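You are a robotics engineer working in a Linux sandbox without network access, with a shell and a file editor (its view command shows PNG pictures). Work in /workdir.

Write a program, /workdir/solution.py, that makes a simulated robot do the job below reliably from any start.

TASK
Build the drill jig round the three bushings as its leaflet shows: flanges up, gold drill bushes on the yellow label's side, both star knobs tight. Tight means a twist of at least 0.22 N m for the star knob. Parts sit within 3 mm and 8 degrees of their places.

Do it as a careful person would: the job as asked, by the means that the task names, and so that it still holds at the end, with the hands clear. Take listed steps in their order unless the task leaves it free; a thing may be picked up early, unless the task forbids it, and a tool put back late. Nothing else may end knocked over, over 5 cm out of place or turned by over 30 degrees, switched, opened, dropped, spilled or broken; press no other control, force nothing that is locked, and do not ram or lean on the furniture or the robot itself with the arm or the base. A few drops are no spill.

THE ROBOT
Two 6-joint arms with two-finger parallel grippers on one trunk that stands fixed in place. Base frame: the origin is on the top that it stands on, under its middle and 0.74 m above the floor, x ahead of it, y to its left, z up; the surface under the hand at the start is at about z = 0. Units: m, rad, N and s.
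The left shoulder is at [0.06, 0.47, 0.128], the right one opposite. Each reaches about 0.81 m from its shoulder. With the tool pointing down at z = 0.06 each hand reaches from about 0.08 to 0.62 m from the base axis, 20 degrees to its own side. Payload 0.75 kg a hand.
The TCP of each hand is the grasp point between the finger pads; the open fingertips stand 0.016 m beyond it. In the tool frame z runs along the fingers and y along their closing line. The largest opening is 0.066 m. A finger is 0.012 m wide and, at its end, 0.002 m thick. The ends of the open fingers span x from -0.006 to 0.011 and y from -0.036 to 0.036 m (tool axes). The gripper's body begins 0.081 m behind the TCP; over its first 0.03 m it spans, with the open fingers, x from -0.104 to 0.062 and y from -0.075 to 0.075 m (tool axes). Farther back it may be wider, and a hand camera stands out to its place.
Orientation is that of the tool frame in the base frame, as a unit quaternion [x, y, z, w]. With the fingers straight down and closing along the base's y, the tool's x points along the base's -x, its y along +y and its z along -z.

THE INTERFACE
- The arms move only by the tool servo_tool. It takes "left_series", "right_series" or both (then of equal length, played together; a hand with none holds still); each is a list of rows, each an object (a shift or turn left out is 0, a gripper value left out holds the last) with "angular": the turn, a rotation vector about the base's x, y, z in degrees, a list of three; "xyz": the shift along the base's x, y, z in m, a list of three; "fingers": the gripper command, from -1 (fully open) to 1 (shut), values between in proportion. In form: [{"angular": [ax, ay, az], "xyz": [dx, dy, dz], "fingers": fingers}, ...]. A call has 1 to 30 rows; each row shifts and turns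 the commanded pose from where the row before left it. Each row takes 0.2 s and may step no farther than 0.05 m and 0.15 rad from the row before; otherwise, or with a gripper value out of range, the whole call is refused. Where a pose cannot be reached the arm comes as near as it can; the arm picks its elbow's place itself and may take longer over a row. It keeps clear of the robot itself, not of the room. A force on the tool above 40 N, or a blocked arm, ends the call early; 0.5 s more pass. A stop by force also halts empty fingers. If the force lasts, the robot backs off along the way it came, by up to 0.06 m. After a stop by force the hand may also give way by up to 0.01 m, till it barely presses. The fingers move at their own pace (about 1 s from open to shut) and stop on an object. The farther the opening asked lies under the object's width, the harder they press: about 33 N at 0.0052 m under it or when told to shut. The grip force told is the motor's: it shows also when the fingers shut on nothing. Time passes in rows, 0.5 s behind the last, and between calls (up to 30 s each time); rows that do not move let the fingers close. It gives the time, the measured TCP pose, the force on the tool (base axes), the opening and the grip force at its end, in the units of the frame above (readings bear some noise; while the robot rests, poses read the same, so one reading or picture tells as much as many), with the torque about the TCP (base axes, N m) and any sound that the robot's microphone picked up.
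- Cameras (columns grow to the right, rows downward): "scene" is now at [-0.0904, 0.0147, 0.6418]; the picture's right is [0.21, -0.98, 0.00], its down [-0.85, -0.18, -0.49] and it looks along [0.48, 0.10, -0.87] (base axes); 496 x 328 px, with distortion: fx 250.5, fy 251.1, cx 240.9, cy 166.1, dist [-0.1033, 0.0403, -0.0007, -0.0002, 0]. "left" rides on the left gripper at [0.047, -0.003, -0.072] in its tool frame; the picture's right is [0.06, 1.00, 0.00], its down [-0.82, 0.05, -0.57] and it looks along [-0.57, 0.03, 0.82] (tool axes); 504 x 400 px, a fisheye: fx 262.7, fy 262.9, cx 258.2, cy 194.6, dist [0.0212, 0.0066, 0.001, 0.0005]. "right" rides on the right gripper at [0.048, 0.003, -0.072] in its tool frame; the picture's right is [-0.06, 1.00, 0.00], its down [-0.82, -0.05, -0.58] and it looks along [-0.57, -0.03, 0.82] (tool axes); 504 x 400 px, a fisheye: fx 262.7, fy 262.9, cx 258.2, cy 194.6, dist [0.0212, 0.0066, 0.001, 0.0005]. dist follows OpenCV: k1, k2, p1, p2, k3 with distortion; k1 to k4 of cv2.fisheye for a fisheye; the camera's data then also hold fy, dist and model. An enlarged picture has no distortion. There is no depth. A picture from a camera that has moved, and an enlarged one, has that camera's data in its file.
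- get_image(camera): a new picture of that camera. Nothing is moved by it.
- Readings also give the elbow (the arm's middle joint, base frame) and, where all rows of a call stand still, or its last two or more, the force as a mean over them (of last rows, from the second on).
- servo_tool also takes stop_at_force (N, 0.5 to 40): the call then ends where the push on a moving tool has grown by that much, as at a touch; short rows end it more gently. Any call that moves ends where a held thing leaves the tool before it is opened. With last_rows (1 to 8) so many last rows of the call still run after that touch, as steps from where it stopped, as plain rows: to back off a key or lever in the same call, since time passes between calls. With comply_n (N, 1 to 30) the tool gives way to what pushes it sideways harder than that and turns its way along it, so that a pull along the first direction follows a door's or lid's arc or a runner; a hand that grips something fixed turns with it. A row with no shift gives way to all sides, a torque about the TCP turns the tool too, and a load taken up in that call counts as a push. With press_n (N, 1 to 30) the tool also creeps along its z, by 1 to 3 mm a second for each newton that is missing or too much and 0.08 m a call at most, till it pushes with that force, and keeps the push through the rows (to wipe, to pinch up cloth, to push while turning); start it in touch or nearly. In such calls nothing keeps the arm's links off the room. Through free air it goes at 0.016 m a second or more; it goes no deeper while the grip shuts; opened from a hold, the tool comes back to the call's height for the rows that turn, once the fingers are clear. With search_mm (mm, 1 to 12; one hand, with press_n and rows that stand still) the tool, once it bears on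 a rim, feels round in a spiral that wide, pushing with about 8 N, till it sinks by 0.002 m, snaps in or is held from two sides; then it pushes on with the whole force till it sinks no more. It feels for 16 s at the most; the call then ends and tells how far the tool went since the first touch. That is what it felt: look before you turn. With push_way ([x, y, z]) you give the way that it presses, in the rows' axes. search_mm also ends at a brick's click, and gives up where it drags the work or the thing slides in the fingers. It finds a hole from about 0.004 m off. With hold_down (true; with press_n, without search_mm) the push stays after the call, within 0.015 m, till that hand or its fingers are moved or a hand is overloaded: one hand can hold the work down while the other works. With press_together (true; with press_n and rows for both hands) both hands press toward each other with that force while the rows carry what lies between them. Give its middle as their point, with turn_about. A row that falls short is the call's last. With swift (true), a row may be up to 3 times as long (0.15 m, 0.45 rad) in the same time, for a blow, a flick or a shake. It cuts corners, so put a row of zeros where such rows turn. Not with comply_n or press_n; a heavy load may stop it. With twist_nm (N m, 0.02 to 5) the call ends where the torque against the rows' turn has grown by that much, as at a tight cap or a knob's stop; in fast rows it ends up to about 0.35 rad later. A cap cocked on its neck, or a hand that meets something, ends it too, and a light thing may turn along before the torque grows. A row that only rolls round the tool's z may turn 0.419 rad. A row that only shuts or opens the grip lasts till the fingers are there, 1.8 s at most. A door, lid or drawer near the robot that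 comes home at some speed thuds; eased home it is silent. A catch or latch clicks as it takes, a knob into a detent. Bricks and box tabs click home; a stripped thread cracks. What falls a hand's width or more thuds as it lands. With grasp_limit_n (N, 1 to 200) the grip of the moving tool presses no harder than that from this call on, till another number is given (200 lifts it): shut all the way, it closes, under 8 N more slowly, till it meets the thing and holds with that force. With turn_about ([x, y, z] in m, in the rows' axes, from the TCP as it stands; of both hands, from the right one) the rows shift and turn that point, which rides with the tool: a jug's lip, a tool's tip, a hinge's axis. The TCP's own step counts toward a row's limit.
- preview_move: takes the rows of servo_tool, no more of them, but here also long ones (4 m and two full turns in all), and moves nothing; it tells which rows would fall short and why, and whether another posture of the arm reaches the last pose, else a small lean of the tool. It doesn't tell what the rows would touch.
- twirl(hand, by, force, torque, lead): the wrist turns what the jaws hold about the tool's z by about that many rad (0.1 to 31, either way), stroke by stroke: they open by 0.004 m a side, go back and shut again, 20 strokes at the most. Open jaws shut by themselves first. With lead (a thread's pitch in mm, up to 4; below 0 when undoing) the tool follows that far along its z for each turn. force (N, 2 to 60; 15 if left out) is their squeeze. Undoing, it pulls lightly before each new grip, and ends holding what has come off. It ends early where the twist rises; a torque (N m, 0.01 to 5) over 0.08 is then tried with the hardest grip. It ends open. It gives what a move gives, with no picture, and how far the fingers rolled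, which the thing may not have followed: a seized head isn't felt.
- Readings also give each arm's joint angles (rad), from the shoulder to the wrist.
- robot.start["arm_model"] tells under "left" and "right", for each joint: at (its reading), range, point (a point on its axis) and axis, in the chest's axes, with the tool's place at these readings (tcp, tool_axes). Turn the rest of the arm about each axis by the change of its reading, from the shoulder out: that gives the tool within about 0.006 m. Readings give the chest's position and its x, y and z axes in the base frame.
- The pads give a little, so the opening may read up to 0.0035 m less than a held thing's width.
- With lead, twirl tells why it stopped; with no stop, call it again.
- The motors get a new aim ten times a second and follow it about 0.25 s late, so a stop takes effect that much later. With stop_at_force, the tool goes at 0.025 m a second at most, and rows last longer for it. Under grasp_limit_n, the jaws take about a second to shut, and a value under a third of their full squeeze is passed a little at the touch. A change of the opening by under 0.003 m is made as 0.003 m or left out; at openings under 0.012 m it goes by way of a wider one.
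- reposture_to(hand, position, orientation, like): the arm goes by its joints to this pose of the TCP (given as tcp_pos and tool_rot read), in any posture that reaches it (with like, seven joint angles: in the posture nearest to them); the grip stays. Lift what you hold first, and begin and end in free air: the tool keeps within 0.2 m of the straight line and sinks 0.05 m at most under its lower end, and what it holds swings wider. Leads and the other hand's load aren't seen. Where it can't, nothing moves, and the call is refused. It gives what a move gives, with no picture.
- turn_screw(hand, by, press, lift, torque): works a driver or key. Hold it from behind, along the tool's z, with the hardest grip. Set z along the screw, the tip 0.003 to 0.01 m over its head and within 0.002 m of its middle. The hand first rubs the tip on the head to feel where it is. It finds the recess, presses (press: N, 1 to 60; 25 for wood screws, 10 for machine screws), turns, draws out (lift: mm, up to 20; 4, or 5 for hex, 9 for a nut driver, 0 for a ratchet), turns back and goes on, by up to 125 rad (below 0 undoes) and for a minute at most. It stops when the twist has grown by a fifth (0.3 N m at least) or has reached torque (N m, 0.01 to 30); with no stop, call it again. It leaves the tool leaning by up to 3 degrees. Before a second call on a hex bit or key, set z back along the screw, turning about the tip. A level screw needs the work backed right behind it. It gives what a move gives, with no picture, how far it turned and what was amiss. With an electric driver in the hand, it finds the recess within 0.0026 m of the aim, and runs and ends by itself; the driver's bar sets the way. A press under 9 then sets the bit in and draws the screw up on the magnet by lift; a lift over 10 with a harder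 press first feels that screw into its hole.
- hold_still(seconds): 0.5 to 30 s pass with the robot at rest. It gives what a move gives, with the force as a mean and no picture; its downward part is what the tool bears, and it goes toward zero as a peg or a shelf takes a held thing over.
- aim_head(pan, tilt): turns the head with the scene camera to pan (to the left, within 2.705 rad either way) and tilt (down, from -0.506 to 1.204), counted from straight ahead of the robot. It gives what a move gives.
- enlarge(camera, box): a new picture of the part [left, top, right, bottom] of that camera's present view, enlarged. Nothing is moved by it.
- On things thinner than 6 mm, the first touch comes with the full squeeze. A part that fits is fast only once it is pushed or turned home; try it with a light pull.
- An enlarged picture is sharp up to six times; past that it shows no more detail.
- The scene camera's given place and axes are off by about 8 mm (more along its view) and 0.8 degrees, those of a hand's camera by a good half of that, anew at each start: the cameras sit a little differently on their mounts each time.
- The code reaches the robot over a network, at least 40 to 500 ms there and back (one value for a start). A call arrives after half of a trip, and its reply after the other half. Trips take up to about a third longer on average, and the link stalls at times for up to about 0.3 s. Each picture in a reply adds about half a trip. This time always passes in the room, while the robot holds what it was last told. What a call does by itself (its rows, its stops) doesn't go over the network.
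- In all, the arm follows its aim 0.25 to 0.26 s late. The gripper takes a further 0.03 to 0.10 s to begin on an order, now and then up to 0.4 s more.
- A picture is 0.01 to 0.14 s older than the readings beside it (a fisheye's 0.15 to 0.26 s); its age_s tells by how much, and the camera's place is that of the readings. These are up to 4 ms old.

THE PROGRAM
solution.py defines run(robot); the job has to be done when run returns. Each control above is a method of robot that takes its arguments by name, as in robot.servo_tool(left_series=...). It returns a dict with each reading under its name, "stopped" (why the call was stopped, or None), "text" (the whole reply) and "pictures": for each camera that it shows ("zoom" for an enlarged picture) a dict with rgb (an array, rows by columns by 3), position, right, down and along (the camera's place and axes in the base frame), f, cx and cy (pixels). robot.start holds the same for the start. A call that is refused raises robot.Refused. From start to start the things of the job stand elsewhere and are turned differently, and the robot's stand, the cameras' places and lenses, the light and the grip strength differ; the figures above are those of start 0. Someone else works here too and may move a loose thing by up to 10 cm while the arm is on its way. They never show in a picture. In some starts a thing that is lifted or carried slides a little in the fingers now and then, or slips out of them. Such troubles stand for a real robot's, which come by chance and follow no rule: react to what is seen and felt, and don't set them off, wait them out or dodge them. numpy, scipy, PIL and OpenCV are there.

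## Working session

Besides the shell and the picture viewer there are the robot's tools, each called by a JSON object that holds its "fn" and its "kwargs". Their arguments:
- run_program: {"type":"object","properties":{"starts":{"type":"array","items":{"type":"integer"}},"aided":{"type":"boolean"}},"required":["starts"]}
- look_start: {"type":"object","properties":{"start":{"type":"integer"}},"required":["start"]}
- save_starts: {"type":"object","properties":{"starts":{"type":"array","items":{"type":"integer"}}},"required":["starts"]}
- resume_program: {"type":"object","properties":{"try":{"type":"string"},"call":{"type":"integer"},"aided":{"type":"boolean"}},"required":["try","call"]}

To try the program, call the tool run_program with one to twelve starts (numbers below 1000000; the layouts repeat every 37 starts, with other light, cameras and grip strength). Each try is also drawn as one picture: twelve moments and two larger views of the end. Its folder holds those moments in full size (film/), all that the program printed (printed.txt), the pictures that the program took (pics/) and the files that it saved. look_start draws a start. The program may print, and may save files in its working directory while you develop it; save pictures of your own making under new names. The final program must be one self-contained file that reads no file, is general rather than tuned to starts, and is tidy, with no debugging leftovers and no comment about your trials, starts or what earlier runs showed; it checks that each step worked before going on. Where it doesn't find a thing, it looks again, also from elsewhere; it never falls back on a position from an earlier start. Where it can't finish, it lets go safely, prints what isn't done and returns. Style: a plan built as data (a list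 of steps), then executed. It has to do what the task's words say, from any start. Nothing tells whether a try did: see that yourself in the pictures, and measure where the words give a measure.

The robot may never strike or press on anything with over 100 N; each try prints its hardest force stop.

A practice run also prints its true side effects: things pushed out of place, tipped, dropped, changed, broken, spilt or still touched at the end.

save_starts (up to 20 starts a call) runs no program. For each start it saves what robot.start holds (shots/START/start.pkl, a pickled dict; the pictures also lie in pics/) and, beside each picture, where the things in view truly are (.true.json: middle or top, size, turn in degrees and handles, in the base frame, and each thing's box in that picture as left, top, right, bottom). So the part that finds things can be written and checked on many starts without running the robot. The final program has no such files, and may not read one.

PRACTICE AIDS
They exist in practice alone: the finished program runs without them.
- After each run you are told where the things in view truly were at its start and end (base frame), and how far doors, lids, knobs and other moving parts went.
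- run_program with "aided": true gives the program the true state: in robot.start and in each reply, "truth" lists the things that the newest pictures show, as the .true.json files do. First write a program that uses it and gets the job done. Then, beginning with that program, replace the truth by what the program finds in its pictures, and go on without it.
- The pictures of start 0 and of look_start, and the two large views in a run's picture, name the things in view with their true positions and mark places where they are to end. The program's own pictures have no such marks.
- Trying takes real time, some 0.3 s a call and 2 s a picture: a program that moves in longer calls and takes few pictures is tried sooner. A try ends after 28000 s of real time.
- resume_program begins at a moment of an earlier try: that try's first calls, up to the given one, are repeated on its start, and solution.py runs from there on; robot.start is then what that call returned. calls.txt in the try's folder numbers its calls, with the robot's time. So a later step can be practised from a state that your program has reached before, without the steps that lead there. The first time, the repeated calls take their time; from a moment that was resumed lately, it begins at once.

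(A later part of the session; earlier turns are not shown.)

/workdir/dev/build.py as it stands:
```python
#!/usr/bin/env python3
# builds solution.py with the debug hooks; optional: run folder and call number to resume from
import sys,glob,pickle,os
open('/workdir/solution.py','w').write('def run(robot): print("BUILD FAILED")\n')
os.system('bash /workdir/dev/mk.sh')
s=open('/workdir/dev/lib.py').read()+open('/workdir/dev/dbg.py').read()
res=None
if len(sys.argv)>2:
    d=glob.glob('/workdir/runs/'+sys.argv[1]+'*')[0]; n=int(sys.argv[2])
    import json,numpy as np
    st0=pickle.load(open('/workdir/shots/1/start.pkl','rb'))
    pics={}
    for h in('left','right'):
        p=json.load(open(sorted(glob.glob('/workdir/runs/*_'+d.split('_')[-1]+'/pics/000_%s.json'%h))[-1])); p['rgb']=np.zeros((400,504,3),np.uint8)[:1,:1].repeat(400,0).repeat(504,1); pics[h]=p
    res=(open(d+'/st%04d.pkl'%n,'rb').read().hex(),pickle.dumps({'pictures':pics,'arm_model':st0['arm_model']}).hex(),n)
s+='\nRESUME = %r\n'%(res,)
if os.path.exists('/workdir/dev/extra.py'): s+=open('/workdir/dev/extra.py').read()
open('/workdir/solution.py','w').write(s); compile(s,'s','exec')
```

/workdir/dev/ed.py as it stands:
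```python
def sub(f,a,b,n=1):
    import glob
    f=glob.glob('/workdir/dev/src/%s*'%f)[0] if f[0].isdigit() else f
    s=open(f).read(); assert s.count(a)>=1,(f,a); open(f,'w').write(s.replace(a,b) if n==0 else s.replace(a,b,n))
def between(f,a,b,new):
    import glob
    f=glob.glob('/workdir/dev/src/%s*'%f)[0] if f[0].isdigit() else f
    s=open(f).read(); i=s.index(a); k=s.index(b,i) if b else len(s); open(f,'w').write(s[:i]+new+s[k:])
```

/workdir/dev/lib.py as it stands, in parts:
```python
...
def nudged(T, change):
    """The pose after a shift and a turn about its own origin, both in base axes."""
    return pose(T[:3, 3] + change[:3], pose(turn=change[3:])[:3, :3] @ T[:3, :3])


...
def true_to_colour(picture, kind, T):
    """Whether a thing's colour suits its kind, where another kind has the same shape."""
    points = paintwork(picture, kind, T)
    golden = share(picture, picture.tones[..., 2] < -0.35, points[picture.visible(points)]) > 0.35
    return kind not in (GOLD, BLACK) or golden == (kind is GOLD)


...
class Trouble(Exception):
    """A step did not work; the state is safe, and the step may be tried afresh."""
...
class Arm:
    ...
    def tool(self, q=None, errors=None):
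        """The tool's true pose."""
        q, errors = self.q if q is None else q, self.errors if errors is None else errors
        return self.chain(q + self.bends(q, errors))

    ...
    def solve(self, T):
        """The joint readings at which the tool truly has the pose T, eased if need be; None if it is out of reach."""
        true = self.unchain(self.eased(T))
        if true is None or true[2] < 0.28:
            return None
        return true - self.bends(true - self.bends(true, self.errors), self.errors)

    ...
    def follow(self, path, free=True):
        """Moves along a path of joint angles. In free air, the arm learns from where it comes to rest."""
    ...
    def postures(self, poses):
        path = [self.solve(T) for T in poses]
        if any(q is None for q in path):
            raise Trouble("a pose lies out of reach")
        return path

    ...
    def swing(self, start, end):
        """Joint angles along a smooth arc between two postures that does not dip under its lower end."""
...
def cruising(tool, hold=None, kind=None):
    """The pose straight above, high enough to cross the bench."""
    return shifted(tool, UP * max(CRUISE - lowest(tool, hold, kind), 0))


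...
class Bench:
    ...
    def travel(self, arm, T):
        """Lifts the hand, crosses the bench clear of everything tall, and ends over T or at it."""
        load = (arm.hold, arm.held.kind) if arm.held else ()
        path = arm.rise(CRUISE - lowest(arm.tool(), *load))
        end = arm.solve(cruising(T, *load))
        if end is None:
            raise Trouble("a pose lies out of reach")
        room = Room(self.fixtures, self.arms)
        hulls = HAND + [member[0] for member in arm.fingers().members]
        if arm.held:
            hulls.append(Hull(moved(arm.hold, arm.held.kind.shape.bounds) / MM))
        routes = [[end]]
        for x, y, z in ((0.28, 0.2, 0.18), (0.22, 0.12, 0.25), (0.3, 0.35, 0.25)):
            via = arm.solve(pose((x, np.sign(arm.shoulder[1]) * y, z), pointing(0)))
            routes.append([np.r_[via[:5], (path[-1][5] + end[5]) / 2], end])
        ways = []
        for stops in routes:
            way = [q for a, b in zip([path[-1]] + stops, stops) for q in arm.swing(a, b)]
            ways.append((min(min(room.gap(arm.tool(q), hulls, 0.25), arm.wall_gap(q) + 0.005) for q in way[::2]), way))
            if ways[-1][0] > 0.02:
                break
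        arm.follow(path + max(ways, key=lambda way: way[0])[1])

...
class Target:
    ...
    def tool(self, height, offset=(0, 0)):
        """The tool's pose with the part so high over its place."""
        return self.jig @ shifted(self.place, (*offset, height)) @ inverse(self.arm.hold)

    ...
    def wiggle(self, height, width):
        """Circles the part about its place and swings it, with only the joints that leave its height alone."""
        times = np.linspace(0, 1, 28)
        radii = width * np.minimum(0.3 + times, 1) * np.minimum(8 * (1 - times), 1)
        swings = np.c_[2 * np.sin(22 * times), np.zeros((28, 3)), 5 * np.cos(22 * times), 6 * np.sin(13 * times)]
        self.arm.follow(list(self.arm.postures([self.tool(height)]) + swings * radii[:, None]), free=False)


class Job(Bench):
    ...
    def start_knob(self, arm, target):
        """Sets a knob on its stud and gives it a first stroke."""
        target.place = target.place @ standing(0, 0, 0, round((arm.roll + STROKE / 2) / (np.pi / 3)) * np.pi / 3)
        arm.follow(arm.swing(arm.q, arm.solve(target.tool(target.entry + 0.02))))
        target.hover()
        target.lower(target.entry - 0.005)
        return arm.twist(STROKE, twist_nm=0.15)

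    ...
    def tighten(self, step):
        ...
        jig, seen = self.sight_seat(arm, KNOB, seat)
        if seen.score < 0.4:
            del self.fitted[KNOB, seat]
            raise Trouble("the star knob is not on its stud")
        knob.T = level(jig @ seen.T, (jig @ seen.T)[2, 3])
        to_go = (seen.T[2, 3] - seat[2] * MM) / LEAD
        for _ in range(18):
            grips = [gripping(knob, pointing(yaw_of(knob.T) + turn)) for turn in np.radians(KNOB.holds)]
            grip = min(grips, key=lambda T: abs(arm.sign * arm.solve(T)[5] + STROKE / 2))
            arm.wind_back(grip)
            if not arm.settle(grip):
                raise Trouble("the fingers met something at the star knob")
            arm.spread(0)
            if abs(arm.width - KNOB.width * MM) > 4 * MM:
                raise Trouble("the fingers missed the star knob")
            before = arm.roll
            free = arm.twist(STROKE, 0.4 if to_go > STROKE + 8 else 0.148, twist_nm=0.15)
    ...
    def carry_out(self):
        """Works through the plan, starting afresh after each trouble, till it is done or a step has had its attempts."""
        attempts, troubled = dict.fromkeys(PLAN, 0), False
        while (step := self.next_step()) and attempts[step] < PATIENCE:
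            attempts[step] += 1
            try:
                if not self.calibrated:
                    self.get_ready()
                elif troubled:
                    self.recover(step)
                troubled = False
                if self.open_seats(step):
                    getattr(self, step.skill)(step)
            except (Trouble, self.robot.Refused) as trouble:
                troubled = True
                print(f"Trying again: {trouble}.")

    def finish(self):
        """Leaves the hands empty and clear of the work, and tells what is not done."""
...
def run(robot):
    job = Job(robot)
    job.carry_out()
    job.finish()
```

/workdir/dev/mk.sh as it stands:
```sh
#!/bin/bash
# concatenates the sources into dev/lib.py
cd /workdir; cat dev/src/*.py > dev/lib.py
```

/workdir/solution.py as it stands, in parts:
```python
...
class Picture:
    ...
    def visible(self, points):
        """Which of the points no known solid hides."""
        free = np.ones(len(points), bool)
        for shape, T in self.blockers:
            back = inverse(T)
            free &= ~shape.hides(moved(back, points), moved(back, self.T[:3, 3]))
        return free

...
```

```bash
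cd /workdir/dev; cat > e.py <<'EOF'
from ed import *
sub('35', "points[picture.visible(points)]) > 0.35", "points[picture.visible(points)]) > 0.2")
EOF
python3 e.py; python3 build.py 040_start13 1168; tail -c 200 ../solution.py | head -c 100; echo; cat src/40_arm.py
```

```text
847bff000000000000047bf43a92a30553261473f7e4f765fd8adac655d942847bf43a92a30553261473fefff2e48e8a71e4


# ---------------------------------------------------------------- the arms

class Trouble(Exception):
    """A step did not work; the state is safe, and the step may be tried afresh."""


def about_y(angle):
    c, s = np.cos(angle), np.sin(angle)
    return np.array([[c, 0, s], [0, 1, 0], [-s, 0, c]])


def about_z(angle):
    c, s = np.cos(angle), np.sin(angle)
    return np.array([[c, -s, 0], [s, c, 0], [0, 0, 1]])


def pointing(yaw, lean=0.0):
    """Tool axes: fingers down, camera looking towards yaw; lean swings the fingertips that way."""
    return about_z(yaw) @ about_y(np.pi - lean)


class Arm:
    """One arm: its kinematics, its calibration, and motion that allows for the joints' friction."""
    JOINTS = [0, 1, 3, 4, 5, 6]
    # The spread of the calibrated errors: six joint offsets and the sag of three joints.
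    ERROR_SPREAD = np.array([0.02, 0.02, 0.02, 0.04, 0.04, 0.04, 0.01, 0.01, 0.01])

    def __init__(self, robot, side):
        self.robot, self.side = robot, side
        start = robot.start
        model = start["arm_model"][side]
        points, at = np.array(model["point"]), np.array(model["at"])[self.JOINTS]
        self.limits = np.array(model["range"])[self.JOINTS]
        self.sign = np.sign(model["axis"][0][2])
        self.shoulder = points[1] + np.round(start["chest position"], 3)
        self.upper = (about_z(self.sign * at[0]) @ about_y(at[1])).T @ (points[3] - points[1])
        self.fore, self.hand = norm(points[5] - points[3]), norm(model["tcp"] - points[5])
        self.lens = Picture(start["pictures"][side])
        self.errors = np.zeros(len(self.ERROR_SPREAD))
        self.aim, self.way, self.bias, self.doubt = None, np.zeros(6), np.zeros(6), 3.0
        self.held, self.hold = None, None
        self.shunned = []   # tool poses that have led to trouble
        self.wall = 0.59    # how far aside there is known to be room
        self.take(start)
        self.mount = inverse(self.chain(self.q)) @ self.lens.told

    def links(self, q):
        """The elbow's place and the tool's pose for joint angles q."""
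        R = about_z(self.sign * q[0]) @ about_y(q[1])
        elbow = self.shoulder + R @ self.upper
        R = R @ about_y(q[2])
        wrist = elbow + self.fore * R[:, 2]
        R = R @ about_z(self.sign * q[3]) @ about_y(q[4]) @ about_z(self.sign * q[5])
        return elbow, pose(wrist + self.hand * R[:, 2], R)

    def chain(self, q):
        return self.links(q)[1]

    def unchain(self, T):
        """The joint angles (elbow up, wrist bent down) that give the pose T, or None."""
        x, y, z = T[:3, 3] - self.hand * T[:3, 2] - self.shoulder
        span, upper = norm([x, y, z]), norm(self.upper)
        if not abs(upper - self.fore) < span < upper + self.fore:
            return None
        slope = np.arctan2(np.hypot(x, y), z)
        first = slope - np.arccos((span ** 2 + upper ** 2 - self.fore ** 2) / (2 * span * upper))
        second = slope + np.arccos((span ** 2 + self.fore ** 2 - upper ** 2) / (2 * span * self.fore))
        bearing, lift = np.arctan2(y, x), first - np.arctan2(self.upper[0], self.upper[2])
        W = (about_z(bearing) @ about_y(second)).T @ T[:3, :3]
        return np.array([self.sign * bearing, lift, second - lift, self.sign * np.arctan2(W[1, 2], W[0, 2]),
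                         np.arccos(np.clip(W[2, 2], -1, 1)), self.sign * np.arctan2(W[2, 1], -W[2, 0])])

    def bends(self, q, errors):
        """How far the true joint angles lie from the read ones."""
        levers = np.sin([q[1] + 0.2, q[1] + q[2], q[1] + q[2] + q[4]])
        loads = np.array([[0.7, 0.4, 0.1], [0, 0.8, 0.2], [0, 0, 1]]) @ levers * errors[6:9]
        return errors[:6] + [0, loads[0], loads[1], 0, loads[2], 0]

    def tool(self, q=None, errors=None):
        """The tool's true pose."""
        q, errors = self.q if q is None else q, self.errors if errors is None else errors
        return self.chain(q + self.bends(q, errors))

    def eased(self, T):
        """The pose T or, where the elbow would be nearly straight, that pose leaned about the held thing's foot."""
        pivot = (T @ self.hold if self.held else T)[:3, 3]
        wrist, home = T[:3, 3] - self.hand * T[:3, 2] - pivot, self.shoulder - pivot
        span = 0.995 * (norm(self.upper) + self.fore)
        cosines = np.array([wrist @ home, (wrist @ wrist + home @ home - span ** 2) / 2]) / norm(wrist) / norm(home)
        excess = max(np.subtract(*np.arccos(np.clip(cosines, -1, 1))), 0)
        return pose(pivot, excess * unit(np.cross(wrist, home))) @ pose(-pivot) @ T

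    def solve(self, T):
        """The joint readings at which the tool truly has the pose T, eased if need be; None if it is out of reach."""
        true = self.unchain(self.eased(T))
        if true is None or true[2] < 0.28:
            return None
        return true - self.bends(true - self.bends(true, self.errors), self.errors)

    def take(self, reply):
        """Takes in a reply's readings; the tool's and elbow's places refine the rounded angles."""
        self.reply = reply
        told = np.array(reply[self.side + "_joint angles"])[self.JOINTS]
        T = pose(reply[self.side + "_tcp_pos"], Rotation.from_quat(reply[self.side + "_tool_rot"]).as_matrix())

        def misfit(q):
            elbow, tool = self.links(q)
            return np.r_[difference(tool, T) / ([1e-4] * 3 + [8e-4] * 3),
                         (elbow - reply[self.side + "_elbow"]) / 3e-4, (q - told) / 8e-4]

        self.q = told - np.linalg.lstsq(slopes(misfit, told), misfit(told), rcond=None)[0]
        self.width = reply[self.side + "_width"]

    def aim_for(self, q, way):
        """The command that brings the joints to q, moving each its way, against weight and friction."""
        reach = norm((self.chain(q)[:3, 3] - self.shoulder)[:2])
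        droop = np.array([0, 0.062 * reach - 0.0015, 0.002, 0, 0.005, 0])
        friction = np.array([0.0027, 0.011 + 0.021 * reach, 0.004, 0.0023, 0.0015, 0.0032])
        return q - droop + friction * way - self.bias

    def affirm(self):
        """Commands the aim outright, which keeps the robot's commanded pose in step with it."""
        T = self.chain(self.aim)
        with contextlib.suppress(self.robot.Refused):
            self.take(self.robot.reposture_to(hand=self.side, position=T[:3, 3].tolist(),
                                              orientation=Rotation.from_matrix(T[:3, :3]).as_quat().tolist(),
                                              like=np.insert(self.aim, 2, 0).tolist()))

    def anchor(self):
        """Makes the commanded pose known, by commanding the one at which the arm rests."""
        self.aim, self.way = self.aim_for(self.q, 0), np.zeros(6)
        self.affirm()

    def rows(self, path):
        """Rows for servo_tool that lead the joints along the path, after taking up their slack."""
        if self.aim is None:
            self.anchor()
        aims, previous = [], self.q
        for q in path:
            way = np.where(np.abs(q - previous) > 3e-4, np.sign(q - previous), self.way)
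            if not aims and len(path) > 1 and (way != self.way).any():
                aims.append(self.aim_for(previous, 0.8 * way))
            aims.append(self.aim_for(q, way))
            self.way, previous = way, q
        rows = []
        for aim in aims:
            change = difference(self.chain(aim), self.chain(self.aim))
            only_rolls = np.abs(aim - self.aim)[:5].max() < 1e-9
            if only_rolls:
                change[3:] = self.chain(aim)[:3, 2] * self.sign * (aim - self.aim)[5]
            pieces = int(max(norm(change[:3]) / 0.049, norm(change[3:]) / (0.4 if only_rolls else 0.148))) + 1
            rows += [{"xyz": list(change[:3] / pieces), "angular": list(np.degrees(change[3:]) / pieces)}] * pieces
            self.aim = aim
        return rows

    def play(self, rows, **options):
        """Sends one call's rows and tells whether they ran to their end."""
        self.take(self.robot.servo_tool(**{self.side + "_series": rows}, **options))
        if self.reply["stopped"] or "out of reach" in self.reply["text"]:
            self.aim = None
            return False
        return True

    def send(self, rows):
        for first in range(0, len(rows), 30):
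            if not self.play(rows[first:first + 30]):
                raise Trouble(f"the {self.side} arm was {self.reply['stopped'] or 'at the end of its reach'}")

    def follow(self, path, free=True):
        """Moves along a path of joint angles. In free air, the arm learns from where it comes to rest."""
        length = norm((path[-1] - self.q)[:5])
        self.doubt += 0.1 + 2 * length
        self.send(self.rows(path))
        if not free:
            return
        if length > 0.5:
            self.affirm()
        error = difference(self.tool(), self.tool(path[-1]))
        if norm(error[:3]) > 0.03 or norm(error[3:]) > 0.1:
            self.aim, self.bias, self.doubt = None, np.zeros(6), 3.0
            raise Trouble(f"the {self.side} arm did not arrive")
        self.doubt /= 1 + self.doubt
        self.bias += self.doubt * np.clip(self.q - path[-1], -0.03, 0.03)

    def press(self, force, **options):
        """Presses straight down with the force."""
        self.aim = None
        self.play([{}] * 4, press_n=force, push_way=[0, 0, -1], **options)

    @property
    def roll(self):
        """How far the hand is turned on its wrist, clockwise as seen from behind."""
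        return self.sign * self.q[5]

    def twist(self, angle, step=0.148, **options):
        """Turns the hand clockwise on its wrist, and tells whether it went all the way."""
        if self.aim is None:
            self.anchor()
        count = int(abs(angle) / step) + 1
        row = {"angular": list(np.degrees(self.chain(self.aim)[:3, 2] * angle / count))}
        self.aim[5], self.way[5] = self.aim[5] + self.sign * angle, np.sign(self.sign * angle)
        return self.play([row] * count, **options)

    def torque(self):
        """The clockwise twist that the hand exerts when it points down."""
        return self.reply[self.side + "_ft_torque"][2]

    def postures(self, poses):
        path = [self.solve(T) for T in poses]
        if any(q is None for q in path):
            raise Trouble("a pose lies out of reach")
        return path

    def straight(self, T, step=0.03, start=None):
        """Joint angles along the straight way to T, easing to a stop."""
        start = self.tool() if start is None else start
        change = difference(T, start)
        count = int(max(norm(change[:3]) / step, norm(change[3:]) / 0.12)) + 1
        parts = np.linspace(0, 1, count + 1)[1:]
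        if norm(change[:3]) / count > 0.006 or norm(change[3:]) / count > 0.04:
            parts = np.r_[parts[:-1], 1 - 0.4 / count, 1 - 0.1 / count, 1]
        return self.postures(nudged(start, part * change) for part in parts)

    def swing(self, start, end):
        """Joint angles along a smooth arc between two postures that does not dip under its lower end."""
        first, last = self.tool(start), self.tool(end)
        count = int(max(norm(last[:3, 3] - first[:3, 3]) / 0.03, np.abs(end - start).max() / 0.1)) + 3
        path = []
        for part in (1 - np.cos(np.linspace(0, np.pi, count + 1)[1:])) / 2:
            q = start + part * (end - start)
            T = self.tool(q)
            raised = self.solve(shifted(T, UP * max(min(first[2, 3], last[2, 3]) - T[2, 3], 0)))
            path.append(q if raised is None else raised)
        return path

    def rise(self, height):
        """Joint angles along the way straight up, if the arm can go there."""
        T = shifted(self.tool(), UP * height)
        return self.straight(T) if height > 0.004 and self.solve(T) is not None else [self.q]

    def wind_back(self, T):
        """Rolls the open hand round just over the pose T, and lowers it there."""
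        over = shifted(T, UP * max(self.tool()[2, 3] - T[2, 3], 0.006))
        end = self.solve(over)
        self.follow([np.r_[end[:5], self.q[5]], end] + self.straight(T, 0.012, over))

    def move(self, T, step=0.03, free=True):
        self.follow(self.straight(T, step), free)

    def settle(self, T):
        """Makes up what is left of a move to T, and tells whether the tool is there."""
        for _ in range(2):
            if 1.8 * MM < norm(difference(self.tool(), T)[:3]) < 10 * MM:
                self.move(T)
        return norm(difference(self.tool(), T)[:3]) < 6 * MM

    def wall_gap(self, q):
        upper = pose(self.shoulder, about_z(self.sign * q[0]) @ about_y(q[1]))
        corners = np.vstack([moved(upper, ELBOW_CORNERS), moved(self.chain(q), HAND_CORNERS)])
        return self.wall - (np.sign(self.shoulder[1]) * corners[:, 1]).max()

    def foot_gap(self, q):
        points = moved(self.chain(q), KEEP_OFF[:, :3]) - self.shoulder * [1, 1, 0]
        points[:, 2] = np.maximum(points[:, 2] - 0.044, 0)
        return (norm(points) - KEEP_OFF[:, 3]).min()

    def strain(self, T):
        """How ill the pose T suits the arm; infinite where it is out of reach."""
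        q = self.solve(T)
        if q is None:
            return np.inf
        margin = (np.minimum(q - self.limits[:, 0], self.limits[:, 1] - q) - [0.1, 0.1, 0.2, 0.2, 0.08, 0.15]).min()
        if margin < 0 or q[4] < 0.25 or self.wall_gap(q) < 0.015:
            return np.inf
        lean, foot = norm(difference(self.tool(q), T)[3:]), self.foot_gap(q)
        shunned = sum(norm(difference(T, other) / ([0.015] * 3 + [0.4] * 3)) < 1 for other in self.shunned)
        if lean > 0.12 or foot < 0 or shunned > 1:
            return np.inf
        shortfalls = np.maximum([0.75 - q[2], 0.45 - q[4], 0.2 - margin, 0.025 - foot], 0)
        return shortfalls @ [6, 6, 2, 100] + 30 * lean + 1.5 * shunned

    @contextlib.contextmanager
    def trying(self, T):
        """Shuns the pose T from now on if the work done there leads to trouble."""
        self.shunned.append(T)
        yield
        self.shunned.pop()

    def spread(self, width):
        """Sets the fingers' opening; 0 shuts them with their full squeeze."""
        self.send([{"fingers": float(np.clip(1 - 2 * width / OPENING, -1, 1))}])

    def fingers(self):
        width = round(self.width / MM, 1)
        return fingers(width, width)

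    def look(self, points=None):
        """A picture from the hand's camera, enlarged round the points if there are any."""
        if points is None:
            reply = self.robot.get_image(camera=self.side)
        else:
            self.lens.T = self.tool() @ self.mount
            pixels = self.lens.pixels(points)
            middle = np.clip((pixels.min(0) + pixels.max(0)) / 2, 45, self.lens.size - 45)
            half = np.clip(np.ptp(pixels, axis=0).max() / 2, 42, 170)
            corners = np.clip([middle - half, middle + half], 0, self.lens.size)
            reply = self.robot.enlarge(camera=self.side, box=[int(v) for v in corners.ravel()])
        picture = Picture(reply["pictures"][self.side if points is None else "zoom"])
        picture.T, picture.blockers = self.tool() @ self.mount, [(self.fingers(), self.tool())]
        return picture
```

```bash
cd /workdir/dev; cat src/50_planner.py src/45_calibration.py
```

```text
# ---------------------------------------------------------------- choosing grips and ways

CRUISE = 0.125                      # nothing on the bench but the leaflet is this high
APPROACH = 0.06                     # the hand has a last look from this far behind its grip
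LEANS = (0, 0.25, -0.25, 0.5, -0.5)
STEEP_LEANS = (0, 0.3, 0.5, 0.65, 0.75, 0.82, 0.88, 0.94, -0.3, -0.5, -0.65, -0.72)
ROLLS = (-0.4, -0.2, 0.2, 0.4)      # of the hand about a round thing that lies on its side
EASY = 2.5                          # a move that costs less than this is made as it is
TIPS = np.array([(9.5, 0, 16.9), (-0.5, 0, 16.9)]) * MM


def gripping(thing, R):
    """The tool's pose that has the axes R and pinches the thing at its waist, with the fingertips off the ground."""
    width, waist = thing.waist
    tool = pose(moved(thing.T, waist) - R @ thing.kind.pinch * MM, R)
    tips = np.vstack([TIPS + (0, side * (width / 2 + 4) * MM, 0) for side in (-1, 1)])
    ground = moved(thing.T, thing.kind.shape.cloud)[:, 2].min()
    return shifted(tool, UP * max(ground + 0.8 * MM - moved(tool, tips)[:, 2].min(), 0))


def grips(thing):
    """The tool poses at which a thing can be pinched, each with the thing's pose as seen from it."""
    kind, axis = thing.kind, thing.T[:3, 2]
    if abs(axis[2]) > 0.9:
        yaws, rolls = yaw_of(thing.T) + np.radians(kind.holds), ()
    else:
        yaws, rolls = np.arctan2(axis[1], axis[0]) + np.array([0, np.pi]), ROLLS * (kind.alike is ROUND)
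    for yaw, lean, roll in [*itertools.product(yaws, LEANS if axis[2] > 0.9 else STEEP_LEANS, [0]),
                            *itertools.product(yaws, LEANS, rolls)]:
        tool = gripping(thing, pose(turn=roll * axis)[:3, :3] @ pointing(yaw, lean))
        yield tool, inverse(tool) @ facing(thing, tool)


def facing(thing, tool):
    """The thing's pose; a round thing is turned about its axis so that its y is the fingers' closing line."""
    if thing.kind.alike is not ROUND:
        return thing.T
    line = thing.T[:3, :3].T @ tool[:3, 1]
    return thing.T @ standing(0, 0, 0, np.arctan2(-line[0], line[1]))


def lowest(tool, hold=None, kind=None):
    """The height of the lowest point of the hand and of what it holds."""
    points = [HAND_CORNERS, TIPS]
    if kind:
        points.append(moved(hold, kind.shape.bounds))
    return moved(tool, np.vstack(points))[:, 2].min()


def cruising(tool, hold=None, kind=None):
    """The pose straight above, high enough to cross the bench."""
    return shifted(tool, UP * max(CRUISE - lowest(tool, hold, kind), 0))


class Room:
    """The things that a hand has to keep clear of."""

    def __init__(self, things, arms):
        solids = [(thing.kind.shape, thing.T) for thing in things] + robot_solids(arms)
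        self.points = np.vstack([moved(T, shape.cloud) for shape, T in solids])
        self.tree = cKDTree(self.points)

    def gap(self, tool, hulls, radius, under=0.03):
        """The least distance between hulls in the tool's frame and anything near, down to so far under them."""
        corners = moved(tool, np.vstack([hull.corners for hull in hulls]))
        near = self.points[self.tree.query_ball_point(corners.mean(0), radius)]
        near = moved(inverse(tool), near[near[:, 2] > corners[:, 2].min() - under])
        return min(hull.distance(near).min(initial=0.03) for hull in hulls)

    def hand_gap(self, tool):
        return min(self.gap(tool, HAND, 0.18), moved(tool, HAND_CORNERS)[:, 2].min())

    def crowding(self, tool, narrow, wide):
        """How tight it is for the hand with its fingers between two openings (mm); infinite where it won't fit."""
        tips = self.gap(tool, [member[0] for member in fingers(narrow, wide).members], 0.09, -0.5 * MM)
        if tips < 1.5 * MM:
            return np.inf
        body = self.hand_gap(tool)
        return np.inf if body < 5 * MM else 300 * max(9 * MM - tips, 0) + 100 * max(22 * MM - body, 0)

    def passage(self, start, end):
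        """How tight it is for the hand on its straight way from one pose to another."""
        shift = (end - start)[:3, 3]
        gap = min(self.hand_gap(shifted(start, part * shift)) for part in (0.35, 0.7, 1))
        return np.inf if gap < 10 * MM else 40 * max(20 * MM - gap, 0)


def robot_solids(arms):
    return [(POLE, pose())] + [(ARM_FOOT, standing(*arm.shoulder[:2])) for arm in arms]


@dataclass
class Move:
    """One pick and place: the tool's pose and opening at the pick; the thing's and the tool's poses at the end."""
    cost: float
    arm: Arm
    thing: Thing
    grip: np.ndarray
    opening: float
    goal: np.ndarray
    end: np.ndarray
    release: np.ndarray


def best_move(arms, things, thing, goals, turns, centre=None):
    """The cheapest way to bring a thing to one of the goals, turned by any of the turns (degrees), or None."""
    kind, room, costs = thing.kind, Room([other for other in things if other is not thing], arms), {}
    width = thing.waist[0]
    openings = [min(width + spare, OPENING / MM) for spare in (16, 9, 6)]

    def cost(arm, tool, hold, wide):
        """Of being at a pose, and of lifting the thing from there."""
        key = (np.round(tool, 4) + 0.0).tobytes(), wide
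        if (arm, key) not in costs:
            high = cruising(tool, hold, kind)
            strain = arm.strain(tool) + 0.3 * arm.strain(high)
            if strain < np.inf and key not in costs:
                costs[key] = room.crowding(tool, width, wide) + room.passage(tool, high)
            costs[arm, key] = strain + costs.get(key, 0) + 6 * (1 + tool[2, 2]), arm.solve(tool)
        return costs[arm, key]

    def approach(arm, grip):
        back = grip @ pose(-UP * APPROACH)
        high = cruising(back)
        return 0.3 * (arm.strain(back) + arm.strain(high)) + room.passage(grip, back) + room.passage(back, high)

    best = None
    ends = [(goal, goal @ standing(0, 0, 0, turn)) for goal in goals for turn in np.radians(turns)]
    for arm, (grip, hold) in itertools.product(arms, grips(thing)):
        if kind is KNOB and centre is not None and grip[2, 2] > -0.99:
            continue
        first, opening = min((cost(arm, grip, hold, wide)[0] + 0.5 * k ** 2, wide) for k, wide in enumerate(openings))
        if first >= (best.cost if best else np.inf) or (first := first + approach(arm, grip)) == np.inf:
            continue
        back, start = inverse(hold), arm.solve(grip)
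        for goal, end in ends:
            release = end @ back
            if release[2, 2] > -0.45:
                continue
            second, finish = cost(arm, release, hold, openings[1])
            if first + second < (best.cost if best else np.inf):
                total = first + second + 0.05 * (norm(finish - start) + norm(start - arm.q))
                if centre is not None:
                    total += 0.4 + 3 * release[:2, 0] @ (centre[:2] - release[:2, 3])
                if not best or total < best.cost:
                    best = Move(total, arm, thing, grip, opening * MM, goal, end, release)
    return best


def free_spots(arms, things, thing, towards):
    """Free places on the bench for a thing, the best for its way on towards a point first."""
    room = Room([other for other in things if other is not thing], arms)
    spots = grid(np.arange(0.1, 0.5, 0.02), np.arange(-0.44, 0.45, 0.02), [0])
    space = cKDTree(room.points[:, :2]).query(spots[:, :2])[0] - thing.kind.shape.high[0]
    away = norm(spots - thing.middle)
    cost = 0.5 * away - 4 * np.minimum(space, 0.06 if thing.upright else 0.11) + (away < 0.1) * thing.upright
    for point in (thing.middle, towards):
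        shoulder = min((arm.shoulder[:2] for arm in arms), key=lambda shoulder: norm(shoulder - point[:2]))
        cost += 8 * np.maximum(np.abs(norm(spots[:, :2] - shoulder) - 0.39) - 0.13, 0)
    chosen = []
    for k in np.argsort(cost):
        if space[k] > 0.018 and len(chosen) < 8 and all(norm(spots[k] - spot) > 0.05 for spot in chosen):
            chosen.append(spots[k])
    return chosen


def route(arms, things, thing, goals, centre):
    """The first move of the easiest way to one of the goals, or to any free place if there are none."""
    kind, others = thing.kind, [other for other in things if other is not thing]
    direct = best_move(arms, things, thing, goals, kind.alike, centre) if thing.upright else None
    if direct and direct.cost < EASY or kind is PLATE:
        return direct
    limit = direct.cost - 0.7 if direct else np.inf
    spots = free_spots(arms, things, thing, goals[0][:3, 3] if goals else thing.middle)
    firsts = [best_move(arms, things, thing, [standing(*spot)], ROUND)
              for spot in spots[:3 if direct else None] if lean_of(thing.T) < 2.7]
    firsts = [first for first in firsts if first and first.cost < limit]
    for k in np.argsort([first.cost + 0.2 * k for k, first in enumerate(firsts)]):
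        there = Thing(kind, firsts[k].goal)
        second = best_move(arms, others, there, goals, kind.alike, centre) if goals else firsts[k]
        if second and second.cost < limit:
            return firsts[k]
    return direct if thing.upright else laying(arms, things, thing, spots)


def laying(arms, things, thing, spots):
    """A move that lays a fallen or upturned thing on its side where it can then be stood up best, or None."""
    kind, others = thing.kind, [other for other in things if other is not thing]
    pitch = np.radians(kind.pitches[1] if lean_of(thing.T) < 2.7 else 90)
    for some in (spots[:3], spots[3:]):
        seconds = [best_move(arms, others, Thing(kind, resting(kind, spot, 0, pitch, yaw)),
                             [standing(*spot), standing(*spots[0])], ROUND)
                   for spot, yaw in itertools.product(some, np.radians(ROUND[::3]))]
        for second in sorted(filter(None, seconds), key=lambda move: move.cost):
            first = best_move(arms, things, thing, [second.thing.T], (0, 180) if kind.alike is ROUND else kind.alike)
            if first:
                return first
    return None


def clearing(arms, things, loose, thing, goals, centre):
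    """A move that takes away a loose neighbour which keeps the hands from the thing, or None."""
    near = [other for other in loose if other is not thing and other.kind is not PLATE
            and norm(other.middle - thing.middle) < 0.1]
    if near and route(arms, [t for t in things if t not in near], thing, goals, centre):
        for other in sorted(near, key=lambda other: norm(other.middle - thing.middle)):
            move = route(arms, things, other, [], centre)
            if move:
                return move
    return None


# ---------------------------------------------------------------- calibration

def fit_mount(arm, picture):
    """Finds how the camera sits on its hand from the open fingers in its picture."""
    tool = arm.tool()
    picture.blockers = []
    across, doubt = range(-12, 13, 4), slack((3, 3, 3), (0.35, 0.35, 0.35))
    layers = [[shifted(tool, picture.T[:3, :3] @ shift * MM) for shift in grid(across, across, [depth])]
              for depth in range(-18, 19, 3)]
    fit = max((locate(picture, arm.fingers(), guesses, 0.003, doubt) for guesses in layers), key=lambda fit: fit.support)
    if fit.support > 0.85:
        arm.mount = inverse(fit.T) @ picture.T
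    picture.T, picture.blockers = tool @ arm.mount, [(arm.fingers(), tool)]
    return fit.support > 0.85


@dataclass
class Sighting:
    """The base as a hand's camera saw it: its pose in the tool's frame, and the weights of its errors."""
    arm: Arm
    q: np.ndarray
    T: np.ndarray
    weights: np.ndarray


def sighting(arm, fit):
    doubt = np.linalg.inv(fit.information + np.eye(6)) + slack((0.6,) * 3, (0.15,) * 3)
    return Sighting(arm, arm.q, inverse(arm.tool()) @ fit.T, np.linalg.inv(np.linalg.cholesky(doubt)))


def varied(arm, poses, count, spare):
    """So many of the poses as differ most in the arm's joints, in an order that saves turning, and some spares."""
    if not poses:
        return []
    angles = np.array([arm.solve(tool) for tool in poses]) * [2, 2, 2, 2, 2, 0.7]
    chosen = [np.argmin([abs(yaw_of(tool) % (2 * np.pi) - np.pi) + norm(tool[:2, 2]) for tool in poses])]
    while len(chosen) < count + spare:
        chosen.append(norm(angles[:, None] - angles[chosen]).min(1).argmax())
    return [poses[k] for k in chosen[:1] + sorted(chosen[1:count], key=lambda k: angles[k, 5]) + chosen[count:]]


def calibrate(arms, sightings, rough):
    """Finds the arms' joint errors, and the base's pose, with which all sightings agree."""
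    def base_at(x):
        return standing(*rough[:2, 3] + x[-3:-1] * 0.015, 0, yaw_of(rough) + x[-1] * 0.02)

    def errors_at(x):
        return dict(zip(arms, x[:-3].reshape(len(arms), -1) * Arm.ERROR_SPREAD))

    def misfit(x):
        base, errors = base_at(x), errors_at(x)
        return np.concatenate([x] + [s.weights @ difference(s.arm.tool(s.q, errors[s.arm]) @ s.T, base)
                                     for s in sightings])

    x = least_squares(misfit, np.zeros(len(arms) * len(Arm.ERROR_SPREAD) + 3), loss="soft_l1", f_scale=2).x
    for arm, errors in errors_at(x).items():
        arm.errors = errors
    return base_at(x)


def scene_correction(picture, fit, base):
    """The motion that takes the scene camera from its told pose to where it sees the base in its true place."""
    carry = np.eye(6)
    carry[:3, 3:] = np.cross(base[:3, 3] - picture.T[:3, 3], np.eye(3))
    doubt = carry @ slack((6, 6, 10), (0.6, 0.6, 0.6), picture.T) @ carry.T
    noise = np.linalg.inv(fit.information + np.eye(6)) + slack((1,) * 3, (0.2,) * 3)
    return base @ inverse(nudged(base, doubt @ np.linalg.solve(doubt + noise, difference(fit.T, base))))
```

{"fn": "resume_program", "kwargs": {"try": "040_start13", "call": 1168}}

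```text
start 13: the program ran to its end; ended at 2686 s after 319 calls; force stops 0; side effects: none; picture: runs/043_start13/film.png
truly, at the start (base frame, m): jig base middle [0.335, 0.08, 0.045], turned -90.0 degrees; locating spigot middle [0.44, -0.199, 0.022], turned -12.0 degrees; undrilled bushing middle [0.482, 0.434, 0.013], turned -156.0 degrees; gold drill bush middle [0.157, 0.108, 0.011], turned -91.0 degrees; black drill bush middle [0.43, -0.013, 0.011], turned 179.0 degrees; locating spigot middle [0.191, -0.277, 0.022], turned 15.0 degrees; undrilled bushing middle [0.147, 0.311, 0.013], turned 72.0 degrees; gold drill bush middle [0.429, -0.265, 0.011], turned 81.0 degrees; black drill bush middle [0.299, -0.343, 0.011], turned -10.0 degrees; locating spigot middle [0.389, -0.092, 0.022], turned 36.0 degrees; undrilled bushing middle [0.547, 0.299, 0.013], turned -155.0 degrees; gold drill bush middle [0.176, -0.015, 0.011], turned -90.0 degrees; black drill bush middle [0.23, -0.089, 0.011], turned -149.0 degrees; bush plate middle [0.23, 0.157, 0.006], turned -85.0 degrees; spacer pillar middle [0.283, 0.463, 0.018], turned -35.0 degrees; slotted washer middle [0.137, 0.093, 0.005], turned -45.0 degrees
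truly, at the end (base frame, m): jig base middle [0.335, 0.08, 0.045], turned -90.0 degrees; gold drill bush middle [0.317, 0.018, 0.072], turned 14.0 degrees; black drill bush middle [0.353, 0.142, 0.072], turned 62.0 degrees; gold drill bush middle [0.317, 0.08, 0.072], turned 112.0 degrees; black drill bush middle [0.353, 0.08, 0.072], turned 151.0 degrees; gold drill bush middle [0.317, 0.142, 0.072], turned -73.0 degrees; black drill bush middle [0.353, 0.017, 0.072], turned -79.0 degrees; bush plate middle [0.335, 0.08, 0.066], turned -90.0 degrees; slotted washer middle [0.336, -0.035, 0.077], turned -91.0 degrees; spacer pillar middle [0.335, -0.035, 0.042], turned 125.0 degrees; slotted washer middle [0.335, 0.195, 0.077], turned -88.0 degrees; star knob middle [0.335, -0.035, 0.094], turned -27.0 degrees; star knob middle [0.335, 0.195, 0.094], turned 93.0 degrees; bush block middle [0.295, -0.2, 0.011], turned -90.0 degrees; vee block middle [0.63, 0.52, 0.023], turned -80.0 degrees; vee block middle [0.645, 0.605, 0.023], turned -97.0 degrees
Trying again: the black drill bush is not where it was.
Trying again: the black drill bush is not where it was.
Trying again: no black drill bush was found.
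fitted 19 tight 2 real 588 s
```

```bash
cd /workdir/dev; cat lg.sh; ./lg.sh 043_start13 | tail -70
```

```text
#!/bin/bash
grep -E "${P:-PICK|TROUBLE|STOP|SEAT|INSERT|SETDOWN|examined|END|Error}" /workdir/runs/$1*/log.txt | grep -v "it sank and bears" | sed -E 's/; the commanded pose is now the measured one//; s/ +/ /g; s/ drill bush//' | cut -c1-${W:-130} | head -${N:-60}
[1168] PICK t=0 left black at [611. 509. 7.] pitch 90 lean 0.00 yaw 125 -> [480. 391. 7.] cost 0.23 open 31
[1173] examined black [615. 506. 12.] 90 0.40 -> 0.00
[1173] TROUBLE the black is not where it was
[1192] examined black [622. 545. -6.] 90 0.37 -> 0.00
[1193] examined black [619. 606. 10.] 90 0.34 -> 0.00
[1194] examined black [632. 531. 3.] 180 0.32 -> 0.00
[1195] examined black [629. 530. 8.] 180 0.32 -> 0.00
[1199] examined black [347. 12. 76.] 0 0.44 -> 0.00
[1205] examined black [319. 13. 78.] 0 0.44 -> 0.00
[1233] examined black [ 159. -539. 5.] 90 0.32 -> 0.00
[1258] SEAT black 0.20 [-1.32 3.32 -0.11] 0.0
[1261] SEAT black 0.17 [ 0.29 4.31 -0.81] 0.0
[1261] PICK t=2231 left black at [341. 8. 82.] pitch 0 lean 0.00 yaw 0 -> [354. 81. 61.] cost 2.62 open 24
[1264] examined black [322. 17. 79.] 0 0.44 -> 0.00
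[1264] TROUBLE the black is not where it was
[1297] examined black [352. -58. 35.] 0 0.34 -> 0.00
[1320] examined black [634. 557. 11.] 180 0.35 -> 0.00
[1321] examined black [620. 607. 10.] 90 0.34 -> 0.00
[1322] examined black [633. 556. 12.] 180 0.34 -> 0.00
[1347] SEAT black 0.20 [-2.15 3.37 -0.16] -0.0
[1350] SEAT black 0.19 [-1.74 3.3 -0.82] 0.0
[1350] PICK t=2428 left black at [352. 8. 80.] pitch 90 lean 0.94 yaw 178 -> [180. 0. 0.] cost 7.91 open 21
[1356] examined black [352. 10. 78.] 90 0.61 -> 0.65
[1361] SETDOWN
[1371] PICK t=2476 left black at [180. -2. 10.] pitch 0 lean 0.00 yaw -120 -> [355. 19. 61.] cost 0.32 open 31
[1376] examined black [180. -1. 9.] 0 0.61 -> 0.80
[1394] INSERT True [62. 18. 61.] at [63.81 18.69 61.85] tilt [-0.37 -0.43] yaw -180.0 F [ 2. -2. 12.]
[1399] SEAT black 0.72 [ 0.27 -0.56 0.49] -0.2
[1399] TROUBLE no black was found
[1416] examined black [348. 39. 83.] 90 0.45 -> 0.67
[1420] SEAT black 0.16 [-2.58 3.26 -0.06] -0.0
[1420] PICK t=2538 left black at [348. 39. 83.] pitch 90 lean 0.00 yaw 105 -> [171. 140. 7.] cost 0.14 open 31
[1423] examined black [348. 39. 79.] 90 0.67 -> 0.68
[1428] SETDOWN
[1438] PICK t=2594 left black at [161. 139. 8.] pitch 90 lean 0.88 yaw 180 -> [160. 140. 0.] cost 4.88 open 31
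[1443] examined black [159. 139. 5.] 90 0.67 -> 0.65
[1448] SETDOWN
[1457] PICK t=2642 left black at [161. 138. 10.] pitch 0 lean 0.00 yaw -150 -> [353. 79. 61.] cost 0.54 open 31
[1462] examined black [159. 139. 9.] 0 0.67 -> 0.83
[1478] INSERT True [ 0. 18. 61.] at [ 0.69 18.76 61.33] tilt [-0.43 -0.14] yaw -180.0 F [ 0. -2. 14.]
[1483] SEAT black 0.68 [0.08 0.04 1.36] -0.1
[1487] END fitted 19 real 588 s
```

View /workdir/runs/043_start13/film.png

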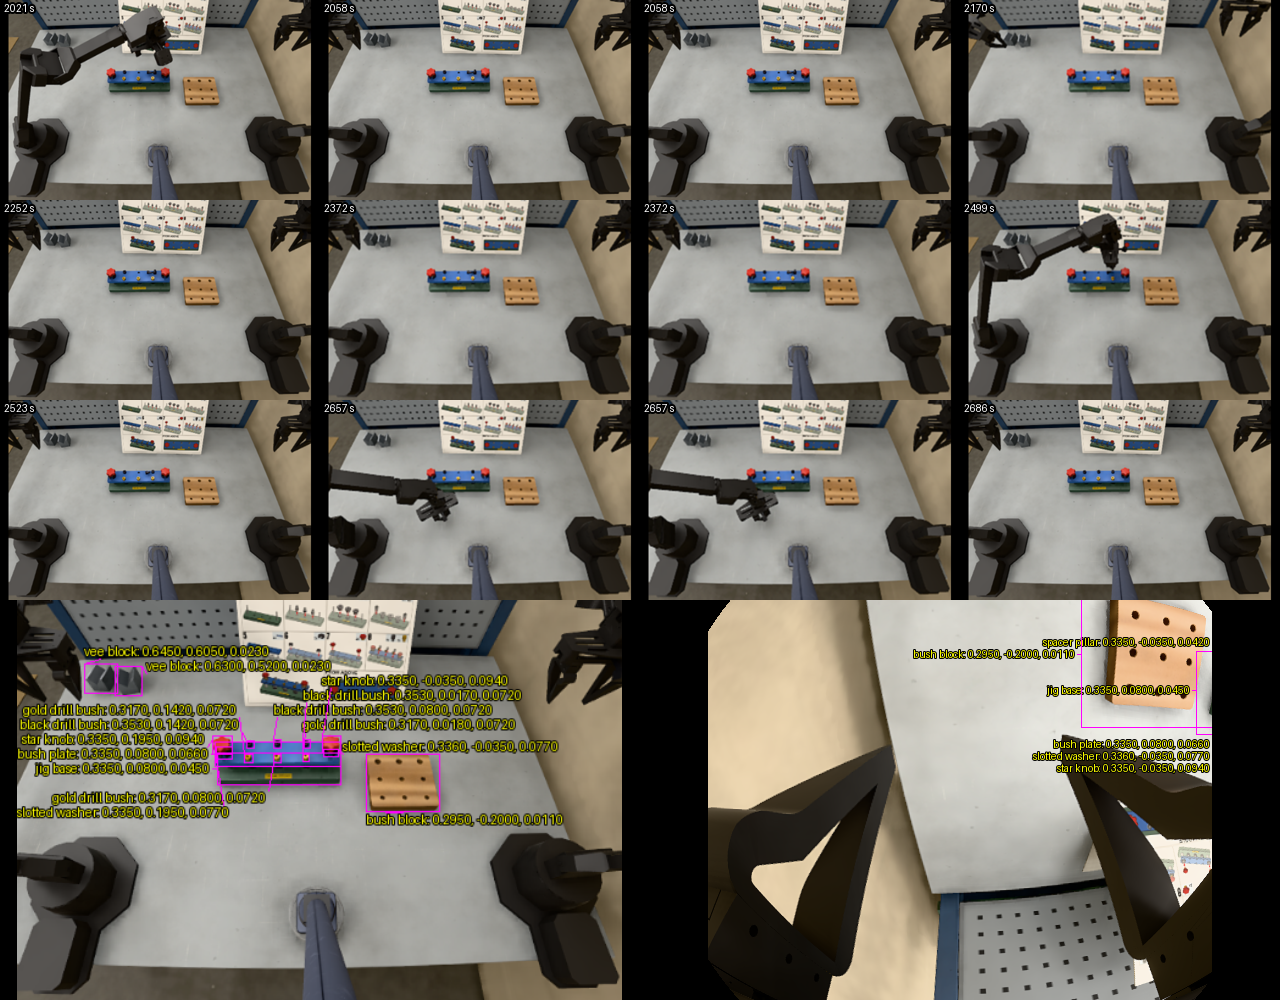

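```bash
cd /workdir/dev; grep -n "solve(" src/40* src/60* | cut -c1-170; cat > e.py <<'EOF'
from ed import *
sub('40', '''    def postures(self, poses):
        path = [self.solve(T) for T in poses]
        if any(q is None for q in path):
            raise Trouble("a pose lies out of reach")
        return path
''', '''    def posture(self, T):
        q = self.solve(T)
        if q is None:
            raise Trouble("a pose lies out of reach")
        return q
''')
sub('40', "return self.postures(nudged(start, part * change) for part in parts)", "return [self.posture(nudged(start, part * change)) for part in parts]")
sub('40', "end = self.solve(over)", "end = self.posture(over)")
sub('60', '''        end = arm.solve(cruising(T, *load))
        if end is None:
            raise Trouble("a pose lies out of reach")
''', '''        end = arm.posture(cruising(T, *load))
''')
sub('60', "via = arm.solve(", "via = arm.posture(")
sub('60', "self.arm.follow(list(self.arm.postures([self.tool(height)]) + swings", "self.arm.follow(list(self.arm.posture(self.tool(height)) + swings")
sub('60', "arm.swing(arm.q, arm.solve(target", "arm.swing(arm.q, arm.posture(target")
sub('60', "arm.sign * arm.solve(T)[5]", "arm.sign * arm.posture(T)[5]")
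sub('60', "except (Trouble, self.robot.Refused) as trouble:", "except (Trouble, self.robot.Refused, ValueError) as trouble:")
sub('60', '''    job.carry_out()
    job.finish()''', '''    try:
        job.carry_out()
    finally:
        job.finish()''')
EOF
python3 e.py; bash mk.sh; grep -n postures lib.py dbg.py p1.py; time python3 p1.py 1 4 5 6 8 11 12 13 14 17 2>&1 | cut -c1-220 | tail -40
```

```text
src/40_arm.py:95:    def solve(self, T):
src/40_arm.py:211:        path = [self.solve(T) for T in poses]
src/40_arm.py:234:            raised = self.solve(shifted(T, UP * max(min(first[2, 3], last[2, 3]) - T[2, 3], 0)))
src/40_arm.py:241:        return self.straight(T) if height > 0.004 and self.solve(T) is not None else [self.q]
src/40_arm.py:246:        end = self.solve(over)
src/40_arm.py:271:        q = self.solve(T)
src/60_job.py:73:        end = arm.solve(cruising(T, *load))
src/60_job.py:82:            via = arm.solve(pose((x, np.sign(arm.shoulder[1]) * y, z), pointing(0)))
src/60_job.py:459:        arm.follow(arm.swing(arm.q, arm.solve(target.tool(target.entry + 0.02))))
src/60_job.py:561:            grip = min(grips, key=lambda T: abs(arm.sign * arm.solve(T)[5] + STROKE / 2))
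lib.py:1053:        """Joint angles along a smooth arc between two postures that does not dip under its lower end."""
Still running in the background as job /tmp/bash_jobs.1000/372bc0405372 (pid 9522).
```

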